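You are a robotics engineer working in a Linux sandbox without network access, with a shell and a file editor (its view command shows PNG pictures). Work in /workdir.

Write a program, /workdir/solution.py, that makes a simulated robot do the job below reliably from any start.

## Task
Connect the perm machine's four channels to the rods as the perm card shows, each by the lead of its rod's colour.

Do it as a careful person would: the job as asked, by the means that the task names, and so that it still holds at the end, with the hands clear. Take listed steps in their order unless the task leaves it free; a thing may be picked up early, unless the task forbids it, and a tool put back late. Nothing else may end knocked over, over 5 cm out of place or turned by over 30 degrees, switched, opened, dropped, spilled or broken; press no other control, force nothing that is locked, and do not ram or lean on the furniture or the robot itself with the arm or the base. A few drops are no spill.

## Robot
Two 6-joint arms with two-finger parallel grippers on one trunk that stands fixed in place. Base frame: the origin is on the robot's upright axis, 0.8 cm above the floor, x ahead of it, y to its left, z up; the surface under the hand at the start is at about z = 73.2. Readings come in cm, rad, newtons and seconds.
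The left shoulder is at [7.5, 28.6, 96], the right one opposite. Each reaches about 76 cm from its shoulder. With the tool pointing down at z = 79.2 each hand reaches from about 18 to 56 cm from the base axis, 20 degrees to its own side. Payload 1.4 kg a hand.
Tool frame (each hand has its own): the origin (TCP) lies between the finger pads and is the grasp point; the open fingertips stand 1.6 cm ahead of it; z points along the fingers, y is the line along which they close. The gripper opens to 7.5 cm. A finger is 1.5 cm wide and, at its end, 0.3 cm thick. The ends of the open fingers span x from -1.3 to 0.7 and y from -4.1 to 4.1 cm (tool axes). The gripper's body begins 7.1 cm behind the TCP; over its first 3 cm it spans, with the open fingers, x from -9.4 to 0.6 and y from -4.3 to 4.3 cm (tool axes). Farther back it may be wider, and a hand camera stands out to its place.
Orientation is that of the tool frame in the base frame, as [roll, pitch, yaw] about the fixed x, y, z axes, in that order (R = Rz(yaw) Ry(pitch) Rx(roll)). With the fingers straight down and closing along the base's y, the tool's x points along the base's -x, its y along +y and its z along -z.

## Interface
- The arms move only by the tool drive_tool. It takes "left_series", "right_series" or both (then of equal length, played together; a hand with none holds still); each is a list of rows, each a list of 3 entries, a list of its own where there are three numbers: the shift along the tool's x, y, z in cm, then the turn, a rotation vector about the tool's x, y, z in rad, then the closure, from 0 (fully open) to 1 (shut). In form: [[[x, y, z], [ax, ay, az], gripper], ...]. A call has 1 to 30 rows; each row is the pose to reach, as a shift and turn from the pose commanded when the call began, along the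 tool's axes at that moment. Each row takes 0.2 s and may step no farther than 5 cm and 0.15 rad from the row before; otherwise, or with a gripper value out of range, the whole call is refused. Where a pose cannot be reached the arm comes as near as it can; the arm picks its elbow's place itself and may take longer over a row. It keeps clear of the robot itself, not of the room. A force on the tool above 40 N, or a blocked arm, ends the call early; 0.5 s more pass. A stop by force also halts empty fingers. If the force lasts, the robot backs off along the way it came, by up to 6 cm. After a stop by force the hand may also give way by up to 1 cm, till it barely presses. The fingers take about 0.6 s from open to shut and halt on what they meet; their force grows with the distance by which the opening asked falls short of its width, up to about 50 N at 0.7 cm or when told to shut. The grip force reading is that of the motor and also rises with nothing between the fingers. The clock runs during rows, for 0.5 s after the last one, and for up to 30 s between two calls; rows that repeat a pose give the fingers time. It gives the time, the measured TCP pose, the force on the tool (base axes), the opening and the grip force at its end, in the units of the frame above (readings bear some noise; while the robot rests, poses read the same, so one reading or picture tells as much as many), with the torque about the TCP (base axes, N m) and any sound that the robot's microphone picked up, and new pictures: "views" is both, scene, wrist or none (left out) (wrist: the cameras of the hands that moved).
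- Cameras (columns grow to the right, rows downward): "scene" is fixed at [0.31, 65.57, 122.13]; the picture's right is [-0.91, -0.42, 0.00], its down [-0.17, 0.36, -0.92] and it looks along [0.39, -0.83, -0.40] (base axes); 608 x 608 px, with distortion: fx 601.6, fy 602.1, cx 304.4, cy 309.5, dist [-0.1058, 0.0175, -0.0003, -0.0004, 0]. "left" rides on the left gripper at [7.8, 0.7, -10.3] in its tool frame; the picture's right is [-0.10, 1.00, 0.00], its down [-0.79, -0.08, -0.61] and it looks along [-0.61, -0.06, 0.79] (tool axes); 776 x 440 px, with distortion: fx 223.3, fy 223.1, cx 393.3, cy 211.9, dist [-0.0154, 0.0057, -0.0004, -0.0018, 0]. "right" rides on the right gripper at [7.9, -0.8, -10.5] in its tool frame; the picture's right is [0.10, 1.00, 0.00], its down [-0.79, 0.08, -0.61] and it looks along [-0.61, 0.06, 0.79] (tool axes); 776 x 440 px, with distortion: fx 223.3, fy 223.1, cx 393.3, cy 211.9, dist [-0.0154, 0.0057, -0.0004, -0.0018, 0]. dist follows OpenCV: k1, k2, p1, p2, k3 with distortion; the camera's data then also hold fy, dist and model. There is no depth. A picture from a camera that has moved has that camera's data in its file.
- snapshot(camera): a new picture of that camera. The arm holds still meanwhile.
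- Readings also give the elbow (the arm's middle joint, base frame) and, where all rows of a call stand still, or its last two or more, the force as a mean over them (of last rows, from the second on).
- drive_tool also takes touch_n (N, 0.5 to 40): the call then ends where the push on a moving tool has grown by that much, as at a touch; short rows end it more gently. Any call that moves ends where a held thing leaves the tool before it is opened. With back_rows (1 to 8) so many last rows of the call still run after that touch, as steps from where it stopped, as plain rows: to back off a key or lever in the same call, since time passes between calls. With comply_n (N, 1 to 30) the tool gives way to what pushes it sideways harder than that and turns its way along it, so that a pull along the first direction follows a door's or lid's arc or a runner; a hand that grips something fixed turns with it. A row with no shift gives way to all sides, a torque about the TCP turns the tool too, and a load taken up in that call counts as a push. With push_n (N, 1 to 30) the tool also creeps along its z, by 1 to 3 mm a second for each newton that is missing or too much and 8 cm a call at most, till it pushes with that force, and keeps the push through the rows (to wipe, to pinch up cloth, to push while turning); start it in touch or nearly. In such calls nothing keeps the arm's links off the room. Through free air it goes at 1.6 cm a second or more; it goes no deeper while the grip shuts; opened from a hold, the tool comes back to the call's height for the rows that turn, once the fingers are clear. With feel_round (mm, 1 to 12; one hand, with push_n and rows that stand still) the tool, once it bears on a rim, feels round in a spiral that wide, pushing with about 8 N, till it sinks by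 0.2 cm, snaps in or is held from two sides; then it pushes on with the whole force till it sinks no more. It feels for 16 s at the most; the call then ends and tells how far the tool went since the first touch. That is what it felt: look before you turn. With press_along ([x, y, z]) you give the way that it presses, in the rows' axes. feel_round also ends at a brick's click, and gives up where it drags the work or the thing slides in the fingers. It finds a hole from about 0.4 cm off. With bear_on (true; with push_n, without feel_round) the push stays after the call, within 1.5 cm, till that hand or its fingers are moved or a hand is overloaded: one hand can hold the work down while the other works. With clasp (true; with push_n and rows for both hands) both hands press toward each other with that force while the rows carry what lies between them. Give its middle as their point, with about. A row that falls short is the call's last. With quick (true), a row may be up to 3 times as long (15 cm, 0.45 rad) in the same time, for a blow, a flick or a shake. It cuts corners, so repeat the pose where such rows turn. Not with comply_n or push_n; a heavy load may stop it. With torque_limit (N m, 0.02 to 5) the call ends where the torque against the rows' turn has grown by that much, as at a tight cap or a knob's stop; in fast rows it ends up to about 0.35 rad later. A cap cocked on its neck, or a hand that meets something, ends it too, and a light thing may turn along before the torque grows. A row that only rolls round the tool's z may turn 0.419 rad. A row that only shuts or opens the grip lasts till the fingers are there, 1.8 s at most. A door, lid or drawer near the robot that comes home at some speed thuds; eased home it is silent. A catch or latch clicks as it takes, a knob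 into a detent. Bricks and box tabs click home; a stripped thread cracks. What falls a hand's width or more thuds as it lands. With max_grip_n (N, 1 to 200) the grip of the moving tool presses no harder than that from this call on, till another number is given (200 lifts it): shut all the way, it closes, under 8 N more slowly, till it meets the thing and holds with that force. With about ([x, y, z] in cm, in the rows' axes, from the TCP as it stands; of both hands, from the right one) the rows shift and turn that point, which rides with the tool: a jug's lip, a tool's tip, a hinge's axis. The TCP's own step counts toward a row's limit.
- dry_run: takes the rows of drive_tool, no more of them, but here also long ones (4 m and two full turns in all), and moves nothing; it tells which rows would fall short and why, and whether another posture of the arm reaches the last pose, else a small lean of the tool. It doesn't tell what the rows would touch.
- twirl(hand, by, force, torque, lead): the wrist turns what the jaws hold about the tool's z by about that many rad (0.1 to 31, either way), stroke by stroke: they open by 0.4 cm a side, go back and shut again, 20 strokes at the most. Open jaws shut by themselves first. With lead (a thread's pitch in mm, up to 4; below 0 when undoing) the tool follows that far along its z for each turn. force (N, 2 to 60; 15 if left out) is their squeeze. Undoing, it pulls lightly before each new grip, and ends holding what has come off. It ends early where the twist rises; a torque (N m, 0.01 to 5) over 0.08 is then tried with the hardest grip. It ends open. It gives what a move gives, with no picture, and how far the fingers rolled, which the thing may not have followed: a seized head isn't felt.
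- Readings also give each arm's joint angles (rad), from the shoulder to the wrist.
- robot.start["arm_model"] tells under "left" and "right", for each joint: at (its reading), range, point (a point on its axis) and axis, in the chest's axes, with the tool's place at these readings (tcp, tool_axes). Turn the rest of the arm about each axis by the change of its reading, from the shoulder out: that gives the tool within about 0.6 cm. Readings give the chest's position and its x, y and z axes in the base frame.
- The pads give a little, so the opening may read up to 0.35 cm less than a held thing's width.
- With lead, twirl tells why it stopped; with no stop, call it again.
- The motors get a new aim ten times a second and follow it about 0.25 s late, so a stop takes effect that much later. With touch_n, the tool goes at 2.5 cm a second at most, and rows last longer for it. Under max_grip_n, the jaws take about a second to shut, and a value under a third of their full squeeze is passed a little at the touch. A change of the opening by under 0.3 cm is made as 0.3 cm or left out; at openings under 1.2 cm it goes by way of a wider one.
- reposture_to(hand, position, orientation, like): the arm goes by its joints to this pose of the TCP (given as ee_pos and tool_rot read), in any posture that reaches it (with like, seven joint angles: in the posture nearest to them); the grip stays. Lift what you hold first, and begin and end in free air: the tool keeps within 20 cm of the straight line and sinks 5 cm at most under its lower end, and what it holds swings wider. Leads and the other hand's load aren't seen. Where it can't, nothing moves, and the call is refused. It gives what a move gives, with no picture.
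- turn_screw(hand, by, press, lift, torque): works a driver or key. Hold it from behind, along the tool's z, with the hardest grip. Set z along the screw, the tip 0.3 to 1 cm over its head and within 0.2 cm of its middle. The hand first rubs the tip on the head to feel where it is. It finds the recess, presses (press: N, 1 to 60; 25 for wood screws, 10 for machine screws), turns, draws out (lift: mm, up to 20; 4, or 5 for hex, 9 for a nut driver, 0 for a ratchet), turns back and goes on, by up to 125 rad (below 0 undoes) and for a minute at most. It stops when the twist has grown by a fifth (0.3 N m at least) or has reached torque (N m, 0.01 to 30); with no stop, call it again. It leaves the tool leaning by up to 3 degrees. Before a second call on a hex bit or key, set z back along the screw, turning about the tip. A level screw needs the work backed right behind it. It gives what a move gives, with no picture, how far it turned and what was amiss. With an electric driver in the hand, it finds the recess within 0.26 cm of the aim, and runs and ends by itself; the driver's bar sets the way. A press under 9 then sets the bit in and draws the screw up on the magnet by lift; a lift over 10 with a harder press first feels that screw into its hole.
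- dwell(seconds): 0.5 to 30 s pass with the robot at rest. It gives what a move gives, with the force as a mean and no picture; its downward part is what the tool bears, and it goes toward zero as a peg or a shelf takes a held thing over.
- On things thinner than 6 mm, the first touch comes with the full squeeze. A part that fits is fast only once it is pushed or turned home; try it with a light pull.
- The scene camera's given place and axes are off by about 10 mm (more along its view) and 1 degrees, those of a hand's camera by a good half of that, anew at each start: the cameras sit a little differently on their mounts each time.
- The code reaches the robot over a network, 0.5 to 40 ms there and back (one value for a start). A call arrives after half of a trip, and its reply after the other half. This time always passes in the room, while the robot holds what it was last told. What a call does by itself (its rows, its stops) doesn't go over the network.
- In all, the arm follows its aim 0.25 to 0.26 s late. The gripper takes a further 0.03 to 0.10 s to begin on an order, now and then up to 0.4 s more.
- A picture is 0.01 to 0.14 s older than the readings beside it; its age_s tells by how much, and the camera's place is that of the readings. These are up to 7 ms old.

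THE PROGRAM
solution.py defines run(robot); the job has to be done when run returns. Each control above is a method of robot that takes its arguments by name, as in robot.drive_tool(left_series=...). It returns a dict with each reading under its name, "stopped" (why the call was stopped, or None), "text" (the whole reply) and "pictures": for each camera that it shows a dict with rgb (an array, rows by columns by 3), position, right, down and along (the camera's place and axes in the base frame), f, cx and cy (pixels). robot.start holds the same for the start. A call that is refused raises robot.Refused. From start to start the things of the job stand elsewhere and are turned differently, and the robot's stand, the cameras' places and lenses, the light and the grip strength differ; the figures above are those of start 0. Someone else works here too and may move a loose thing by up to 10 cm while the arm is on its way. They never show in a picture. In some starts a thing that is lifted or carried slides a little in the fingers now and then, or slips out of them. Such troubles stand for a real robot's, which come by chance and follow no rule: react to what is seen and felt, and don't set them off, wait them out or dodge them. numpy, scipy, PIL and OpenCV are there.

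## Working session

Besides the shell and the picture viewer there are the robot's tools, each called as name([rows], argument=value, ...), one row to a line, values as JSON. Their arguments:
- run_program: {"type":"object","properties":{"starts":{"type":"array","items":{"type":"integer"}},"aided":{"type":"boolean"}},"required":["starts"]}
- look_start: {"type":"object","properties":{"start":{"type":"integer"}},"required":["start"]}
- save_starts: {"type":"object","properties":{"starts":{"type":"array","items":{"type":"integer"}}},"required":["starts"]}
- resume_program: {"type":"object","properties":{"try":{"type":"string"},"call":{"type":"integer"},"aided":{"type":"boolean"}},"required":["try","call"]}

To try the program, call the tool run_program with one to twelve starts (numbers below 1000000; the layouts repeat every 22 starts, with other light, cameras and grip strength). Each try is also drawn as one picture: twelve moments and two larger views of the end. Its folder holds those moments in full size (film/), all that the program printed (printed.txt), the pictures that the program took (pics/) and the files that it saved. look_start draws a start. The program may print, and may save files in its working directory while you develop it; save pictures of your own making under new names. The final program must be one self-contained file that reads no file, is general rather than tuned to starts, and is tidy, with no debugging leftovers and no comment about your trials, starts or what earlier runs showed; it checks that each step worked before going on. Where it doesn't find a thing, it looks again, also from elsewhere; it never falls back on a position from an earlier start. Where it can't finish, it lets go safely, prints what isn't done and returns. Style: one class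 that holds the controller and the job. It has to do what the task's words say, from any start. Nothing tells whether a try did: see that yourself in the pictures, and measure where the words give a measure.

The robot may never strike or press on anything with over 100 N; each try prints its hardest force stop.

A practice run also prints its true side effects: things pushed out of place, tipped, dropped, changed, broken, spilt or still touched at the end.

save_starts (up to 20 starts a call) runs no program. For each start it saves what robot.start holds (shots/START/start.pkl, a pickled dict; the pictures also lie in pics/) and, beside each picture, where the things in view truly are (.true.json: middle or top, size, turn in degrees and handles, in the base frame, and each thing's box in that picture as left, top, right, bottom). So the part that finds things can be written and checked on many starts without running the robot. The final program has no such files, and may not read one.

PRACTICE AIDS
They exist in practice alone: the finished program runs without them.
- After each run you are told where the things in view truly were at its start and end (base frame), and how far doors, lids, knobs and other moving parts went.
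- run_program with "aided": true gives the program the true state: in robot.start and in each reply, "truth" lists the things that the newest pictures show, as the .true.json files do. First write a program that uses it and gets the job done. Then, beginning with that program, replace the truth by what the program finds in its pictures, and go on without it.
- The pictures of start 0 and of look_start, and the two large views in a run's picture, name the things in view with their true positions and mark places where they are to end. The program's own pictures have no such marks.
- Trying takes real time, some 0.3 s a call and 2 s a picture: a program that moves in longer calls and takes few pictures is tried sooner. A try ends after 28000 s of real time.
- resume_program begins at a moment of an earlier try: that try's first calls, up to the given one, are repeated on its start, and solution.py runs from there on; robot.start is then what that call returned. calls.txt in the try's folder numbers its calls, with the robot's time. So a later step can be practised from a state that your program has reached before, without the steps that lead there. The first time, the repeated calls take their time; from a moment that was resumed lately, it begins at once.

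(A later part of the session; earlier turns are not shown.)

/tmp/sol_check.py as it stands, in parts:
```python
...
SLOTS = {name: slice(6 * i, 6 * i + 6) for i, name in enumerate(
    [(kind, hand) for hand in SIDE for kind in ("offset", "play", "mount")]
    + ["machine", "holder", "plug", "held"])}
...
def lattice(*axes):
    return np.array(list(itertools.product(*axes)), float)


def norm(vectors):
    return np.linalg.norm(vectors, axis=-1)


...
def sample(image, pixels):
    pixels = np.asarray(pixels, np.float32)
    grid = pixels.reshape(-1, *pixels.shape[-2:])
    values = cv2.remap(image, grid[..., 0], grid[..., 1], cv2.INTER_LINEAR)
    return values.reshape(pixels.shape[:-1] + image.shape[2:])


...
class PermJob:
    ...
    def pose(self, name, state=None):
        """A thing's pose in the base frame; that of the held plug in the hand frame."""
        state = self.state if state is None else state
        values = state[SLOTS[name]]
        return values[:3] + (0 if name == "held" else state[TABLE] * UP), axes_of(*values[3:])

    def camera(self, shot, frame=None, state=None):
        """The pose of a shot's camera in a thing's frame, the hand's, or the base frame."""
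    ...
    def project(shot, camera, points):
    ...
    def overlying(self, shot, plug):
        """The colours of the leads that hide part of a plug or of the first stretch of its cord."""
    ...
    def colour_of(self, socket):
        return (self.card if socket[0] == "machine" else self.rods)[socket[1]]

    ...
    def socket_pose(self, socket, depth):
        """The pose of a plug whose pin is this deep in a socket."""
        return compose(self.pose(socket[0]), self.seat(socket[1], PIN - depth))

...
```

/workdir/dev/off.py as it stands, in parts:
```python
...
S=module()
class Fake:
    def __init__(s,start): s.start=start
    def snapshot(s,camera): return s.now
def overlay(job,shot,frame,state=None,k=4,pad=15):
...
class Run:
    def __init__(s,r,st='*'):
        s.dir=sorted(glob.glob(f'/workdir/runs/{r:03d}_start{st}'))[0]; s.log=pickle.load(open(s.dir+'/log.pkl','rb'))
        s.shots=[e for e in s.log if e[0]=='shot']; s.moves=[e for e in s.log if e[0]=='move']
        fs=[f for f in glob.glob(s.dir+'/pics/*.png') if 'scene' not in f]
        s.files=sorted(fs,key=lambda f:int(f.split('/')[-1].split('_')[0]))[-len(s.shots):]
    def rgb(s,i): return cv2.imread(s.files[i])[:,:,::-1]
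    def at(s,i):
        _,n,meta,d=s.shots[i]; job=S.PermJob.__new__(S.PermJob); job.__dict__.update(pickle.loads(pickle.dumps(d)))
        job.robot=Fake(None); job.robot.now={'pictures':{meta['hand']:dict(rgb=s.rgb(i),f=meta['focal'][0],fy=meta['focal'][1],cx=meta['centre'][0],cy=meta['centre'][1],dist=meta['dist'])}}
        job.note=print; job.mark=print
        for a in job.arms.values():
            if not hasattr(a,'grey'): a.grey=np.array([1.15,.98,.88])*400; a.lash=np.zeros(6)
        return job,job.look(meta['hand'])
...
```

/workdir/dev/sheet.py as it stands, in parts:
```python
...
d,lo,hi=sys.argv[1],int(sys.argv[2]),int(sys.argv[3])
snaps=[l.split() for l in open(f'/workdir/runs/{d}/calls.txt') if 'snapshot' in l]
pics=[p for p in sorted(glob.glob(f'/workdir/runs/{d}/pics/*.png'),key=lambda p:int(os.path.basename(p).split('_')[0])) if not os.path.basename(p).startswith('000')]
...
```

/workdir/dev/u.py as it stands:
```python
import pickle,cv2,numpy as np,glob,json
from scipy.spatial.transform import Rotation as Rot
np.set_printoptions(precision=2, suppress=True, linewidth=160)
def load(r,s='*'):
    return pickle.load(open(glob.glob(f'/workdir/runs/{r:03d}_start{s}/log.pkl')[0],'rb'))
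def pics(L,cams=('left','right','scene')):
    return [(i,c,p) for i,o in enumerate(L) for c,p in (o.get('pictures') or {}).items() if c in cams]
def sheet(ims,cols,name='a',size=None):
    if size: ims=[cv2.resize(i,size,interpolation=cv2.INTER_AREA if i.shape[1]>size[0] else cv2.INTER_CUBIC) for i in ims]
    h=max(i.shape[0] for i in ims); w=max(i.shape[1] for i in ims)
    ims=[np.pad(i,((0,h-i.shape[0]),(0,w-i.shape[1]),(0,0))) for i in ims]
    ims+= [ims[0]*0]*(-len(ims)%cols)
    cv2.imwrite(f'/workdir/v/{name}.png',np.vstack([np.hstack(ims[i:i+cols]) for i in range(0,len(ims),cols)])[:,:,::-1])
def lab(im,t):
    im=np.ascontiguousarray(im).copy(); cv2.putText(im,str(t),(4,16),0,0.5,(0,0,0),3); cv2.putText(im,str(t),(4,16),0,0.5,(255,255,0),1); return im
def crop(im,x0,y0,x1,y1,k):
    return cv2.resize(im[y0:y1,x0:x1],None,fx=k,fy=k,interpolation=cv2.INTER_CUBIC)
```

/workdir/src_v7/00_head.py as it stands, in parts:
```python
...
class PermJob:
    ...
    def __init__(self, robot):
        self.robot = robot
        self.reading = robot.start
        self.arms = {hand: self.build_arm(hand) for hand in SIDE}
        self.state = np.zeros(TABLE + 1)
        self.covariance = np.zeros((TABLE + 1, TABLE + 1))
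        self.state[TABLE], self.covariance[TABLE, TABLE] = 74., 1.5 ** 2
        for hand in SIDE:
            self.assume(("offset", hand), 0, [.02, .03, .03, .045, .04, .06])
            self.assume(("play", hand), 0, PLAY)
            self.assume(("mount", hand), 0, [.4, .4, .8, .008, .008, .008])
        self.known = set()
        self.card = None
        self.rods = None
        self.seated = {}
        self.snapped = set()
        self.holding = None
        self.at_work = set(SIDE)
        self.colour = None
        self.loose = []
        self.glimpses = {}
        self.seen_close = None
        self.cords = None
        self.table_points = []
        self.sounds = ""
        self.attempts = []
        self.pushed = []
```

```bash
cd /workdir/dev; cat > under.py <<'E'
from off import *
import sys,os
from multiprocessing import Pool
def one(d):
    r,st=d.split('/')[-2].split('_start'); R=Run(int(r),st); out=[]; n=0
    by={}
    for i,e in enumerate(R.shots): by.setdefault(len(e[3]['attempts']),[]).append(i)
    for k,idx in by.items():
        if not k: continue
        d0=R.shots[idx[0]][3]; step=d0['attempts'][-1][0]
        if step.tow: continue
        n+=1
        held=[i for i in idx if R.shots[i][3]['holding']]
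        job,shot=R.at(idx[0])
        near={}
        for s in job.seated:
            c=job.colour_of(s)
            if c!=step.plug.colour: near[c]=min(near.get(c,99),S.norm(job.socket_pose(s,S.HOME_DEPTH)[0][:2]-step.plug.pose[0][:2]))
        ov=job.overlying(shot,step.plug); be=getattr(step.plug,'beneath',None)
        caught={}
        if held:
            j2,s2=R.at(held[0])
            tips=S.lattice(np.linspace(-.7,.7,8),np.linspace(-.6,.6,7),np.linspace(-1,1.5,11))
            px=j2.project(s2,j2.camera(s2,'hand'),tips)
            caught={c:round(float(S.sample(s2.masks[c],px).mean()),2) for c in ov|(be or set())}
        a,b=d0['state'],R.shots[idx[-1]][3]['state']
        mv=[(round(float(S.norm((b-a)[S.SLOTS[u]][:2])),1),round(np.degrees((b-a)[S.SLOTS[u]][3]))) for u in S.UNITS]
        hit={c:round(near[c]) for c in (ov|(be or set())) if c in near}
        if hit or max(abs(m[1]) for m in mv)>8: out.append(f"{r}/{st} p{idx[0]} {step.plug.colour}->{step.socket} {'D' if step.way==S.DIRECT else step.way} hover{ov} scan{be} seatedat{hit} held={held[:1]} caught{caught} moved{mv}")
    return n,out
ds=[d for d in sorted(glob.glob('/workdir/runs/*/log.pkl')) if int(d.split('/')[-2][:3]) in (26,27,32,38,42,45)]
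with Pool(4) as p: res=p.map(one,ds)
print(len(ds),'runs',sum(n for n,_ in res),'picks')
for _,o in res:
    for l in o: print(l.replace("'",""))
E
nproc; time python under.py
```

```text
2multiprocessing.pool.RemoteTraceback: 
"""
Traceback (most recent call last):
  File "/workdir/dev/under.py", line 11, in one
    if step.tow: continue
       ^^^^^^^^
AttributeError: 'types.SimpleNamespace' object has no attribute 'tow'
"""

The above exception was the direct cause of the following exception:

Traceback (most recent call last):
  File "/workdir/dev/under.py", line 32, in <module>
    with Pool(4) as p: res=p.map(one,ds)
                           ~~~~~^^^^^^^^
AttributeError: 'types.SimpleNamespace' object has no attribute 'tow'

real	0m11.785s
user	0m19.642s
sys	0m1.978s
```

```bash
cd /workdir/dev; sed -i "s/if step.tow: continue/if getattr(step,'tow',None): continue/" under.py; time python under.py 2>&1 | cut -c1-190
```

```text
55 runs 678 picks
026/69 p73 yellow->(machine, 2) D hover{green} scanNone seatedat{green: 27} held=[75] caught{green: 0.0} moved[(0.3, 0), (0.1, 0)]
026/70 p33 green->(holder, 0) D hover{red} scanNone seatedat{red: 10} held=[35] caught{red: 0.0} moved[(0.0, 0), (0.0, 0)]
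026/87 p39 blue->(machine, 0) D hoverset() scanNone seatedat{} held=[41] caught{} moved[(3.1, -13), (0.0, 0)]
026/87 p80 red->(holder, 1) (0, False, 0, 0) hover{yellow} scanNone seatedat{yellow: 26} held=[82] caught{yellow: 0.0} moved[(0.0, 0), (0.1, 0)]
026/87 p97 red->(machine, 3) D hoverset() scanNone seatedat{} held=[99] caught{} moved[(1.9, 11), (0.1, 0)]
026/87 p188 green->(machine, 1) (0, False, -20, 0) hoverset() scanNone seatedat{} held=[] caught{} moved[(6.5, -22), (0.9, 4)]
027/109 p65 green->(machine, 1) (20, False, 0, 0) hover{yellow} scanNone seatedat{yellow: 9} held=[67] caught{yellow: 0.0} moved[(0.0, 0), (0.0, 0)]
027/109 p133 red->(holder, 1) (0, True, 0, 0) hover{yellow} scanNone seatedat{yellow: 27} held=[135] caught{yellow: 0.02} moved[(0.0, 0), (0.1, -1)]
027/73 p116 yellow->(holder, 3) D hover{red} scanNone seatedat{red: 9} held=[118] caught{red: 0.0} moved[(0.0, 0), (0.4, 0)]
032/312 p31 green->(holder, 0) D hover{red} scanNone seatedat{red: 10} held=[33] caught{red: 0.0} moved[(0.0, 0), (0.4, -1)]
032/312 p99 yellow->(machine, 2) (0, False, 0, 0) hover{green} scanNone seatedat{green: 14} held=[101] caught{green: 0.0} moved[(0.0, 0), (0.0, 0)]
032/315 p98 yellow->(holder, 3) D hover{red} scanNone seatedat{red: 9} held=[100] caught{red: 0.0} moved[(0.1, 0), (0.4, 0)]
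032/326 p30 green->(holder, 0) (0, False, 0, 0) hover{yellow} scanNone seatedat{yellow: 29} held=[32] caught{yellow: 0.0} moved[(0.2, 0), (0.3, 0)]
032/326 p38 green->(holder, 0) D hover{yellow} scanNone seatedat{yellow: 31} held=[40] caught{yellow: 0.0} moved[(0.0, 0), (2.4, -5)]
032/329 p281 green->(machine, 1) (35, True, 0, 0) hover{blue} scanNone seatedat{blue: 9} held=[] caught{} moved[(0.0, 0), (0.0, 0)]
038/343 p131 yellow->(holder, 3) (0, False, 20, -30) hover{red} scanNone seatedat{red: 4} held=[133] caught{red: 0.0} moved[(0.0, 0), (0.0, 0)]
038/351 p117 red->(holder, 1) (0, True, 0, 0) hover{yellow} scanNone seatedat{yellow: 27} held=[119] caught{yellow: 0.01} moved[(0.0, 0), (0.1, -1)]
038/352 p89 green->(machine, 1) (35, False, 0, 0) hover{red} scanNone seatedat{red: 7} held=[91] caught{red: 0.0} moved[(0.0, 0), (0.0, 0)]
038/353 p121 blue->(holder, 2) D hover{yellow} scanNone seatedat{yellow: 31} held=[123] caught{yellow: 0.07} moved[(0.0, 0), (0.1, 0)]
038/353 p248 yellow->(holder, 3) (0, True, 0, 0) hoverset() scanNone seatedat{} held=[] caught{} moved[(0.0, 0), (7.6, -18)]
038/353 p312 yellow->(holder, 3) (0, False, 0, 0) hoverset() scanNone seatedat{} held=[] caught{} moved[(0.0, 0), (5.7, -25)]
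042/400 p50 green->(holder, 0) D hover{red} scan{red} seatedat{red: 11} held=[52] caught{red: 0.0} moved[(0.0, 0), (0.1, 0)]
042/400 p103 yellow->(machine, 2) (0, False, 0, 0) hoverset() scan{green} seatedat{green: 10} held=[105] caught{green: 0.0} moved[(0.1, 0), (0.0, 0)]
042/400 p119 blue->(machine, 0) D hover{green} scan{green} seatedat{green: 13} held=[121] caught{green: 0.0} moved[(0.0, 0), (0.0, 0)]
042/403 p99 yellow->(holder, 3) D hover{red} scanset() seatedat{red: 9} held=[101] caught{red: 0.0} moved[(0.0, 0), (0.4, 0)]
042/415 p33 yellow->(machine, 2) D hover{green} scanset() seatedat{green: 29} held=[35] caught{green: 0.0} moved[(0.4, 0), (0.1, -1)]
042/415 p69 blue->(holder, 2) (20, False, 0, 0) hover{yellow} scanset() seatedat{yellow: 23} held=[71] caught{yellow: 0.0} moved[(0.0, 0), (0.1, 0)]
042/415 p107 blue->(machine, 0) (35, False, -20, 0) hoverset() scan{green} seatedat{green: 7} held=[109] caught{green: 0.0} moved[(0.1, 0), (0.0, 0)]
045/453 p111 yellow->(holder, 3) D hover{red} scanset() seatedat{red: 7} held=[113] caught{red: 0.0} moved[(0.0, 0), (0.4, 0)]
real	0m19.933s
user	0m35.666s
sys	0m2.463s
```

```bash
cd /workdir/dev; cat > cmp.py <<'E'
from off import *
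import os
ims=[]
d='/workdir/runs/044_start453'
snaps=[l.split()[0] for l in open(d+'/calls.txt') if 'snapshot' in l]
pics=[p for p in sorted(glob.glob(d+'/pics/*.png'),key=lambda p:int(os.path.basename(p).split('_')[0])) if not os.path.basename(p).startswith('000')]
box=(300,170,460,330)
for c in ('357','359','370','374','376','378'):
    ims.append(lab(crop(np.ascontiguousarray(cv2.imread(pics[snaps.index(c)])[::-1,::-1,::-1]),*box,2),'044 c'+c))
for r,st,i in ((45,453,111),(45,453,112),(45,453,113),(42,403,101),(42,400,52),(42,400,121),(38,353,123),(32,315,100),(27,73,118),(38,343,133),(38,352,91),(42,415,109),(27,109,135),(32,312,33)):
    R=Run(r,st); ims.append(lab(crop(np.ascontiguousarray(R.rgb(i)[::-1,::-1]),*box,2),f'{r}/{st} {i} {R.shots[i][2]["opening"]}'))
sheet(ims,5,'a')
E
python cmp.py
```

```text
(no output)
```

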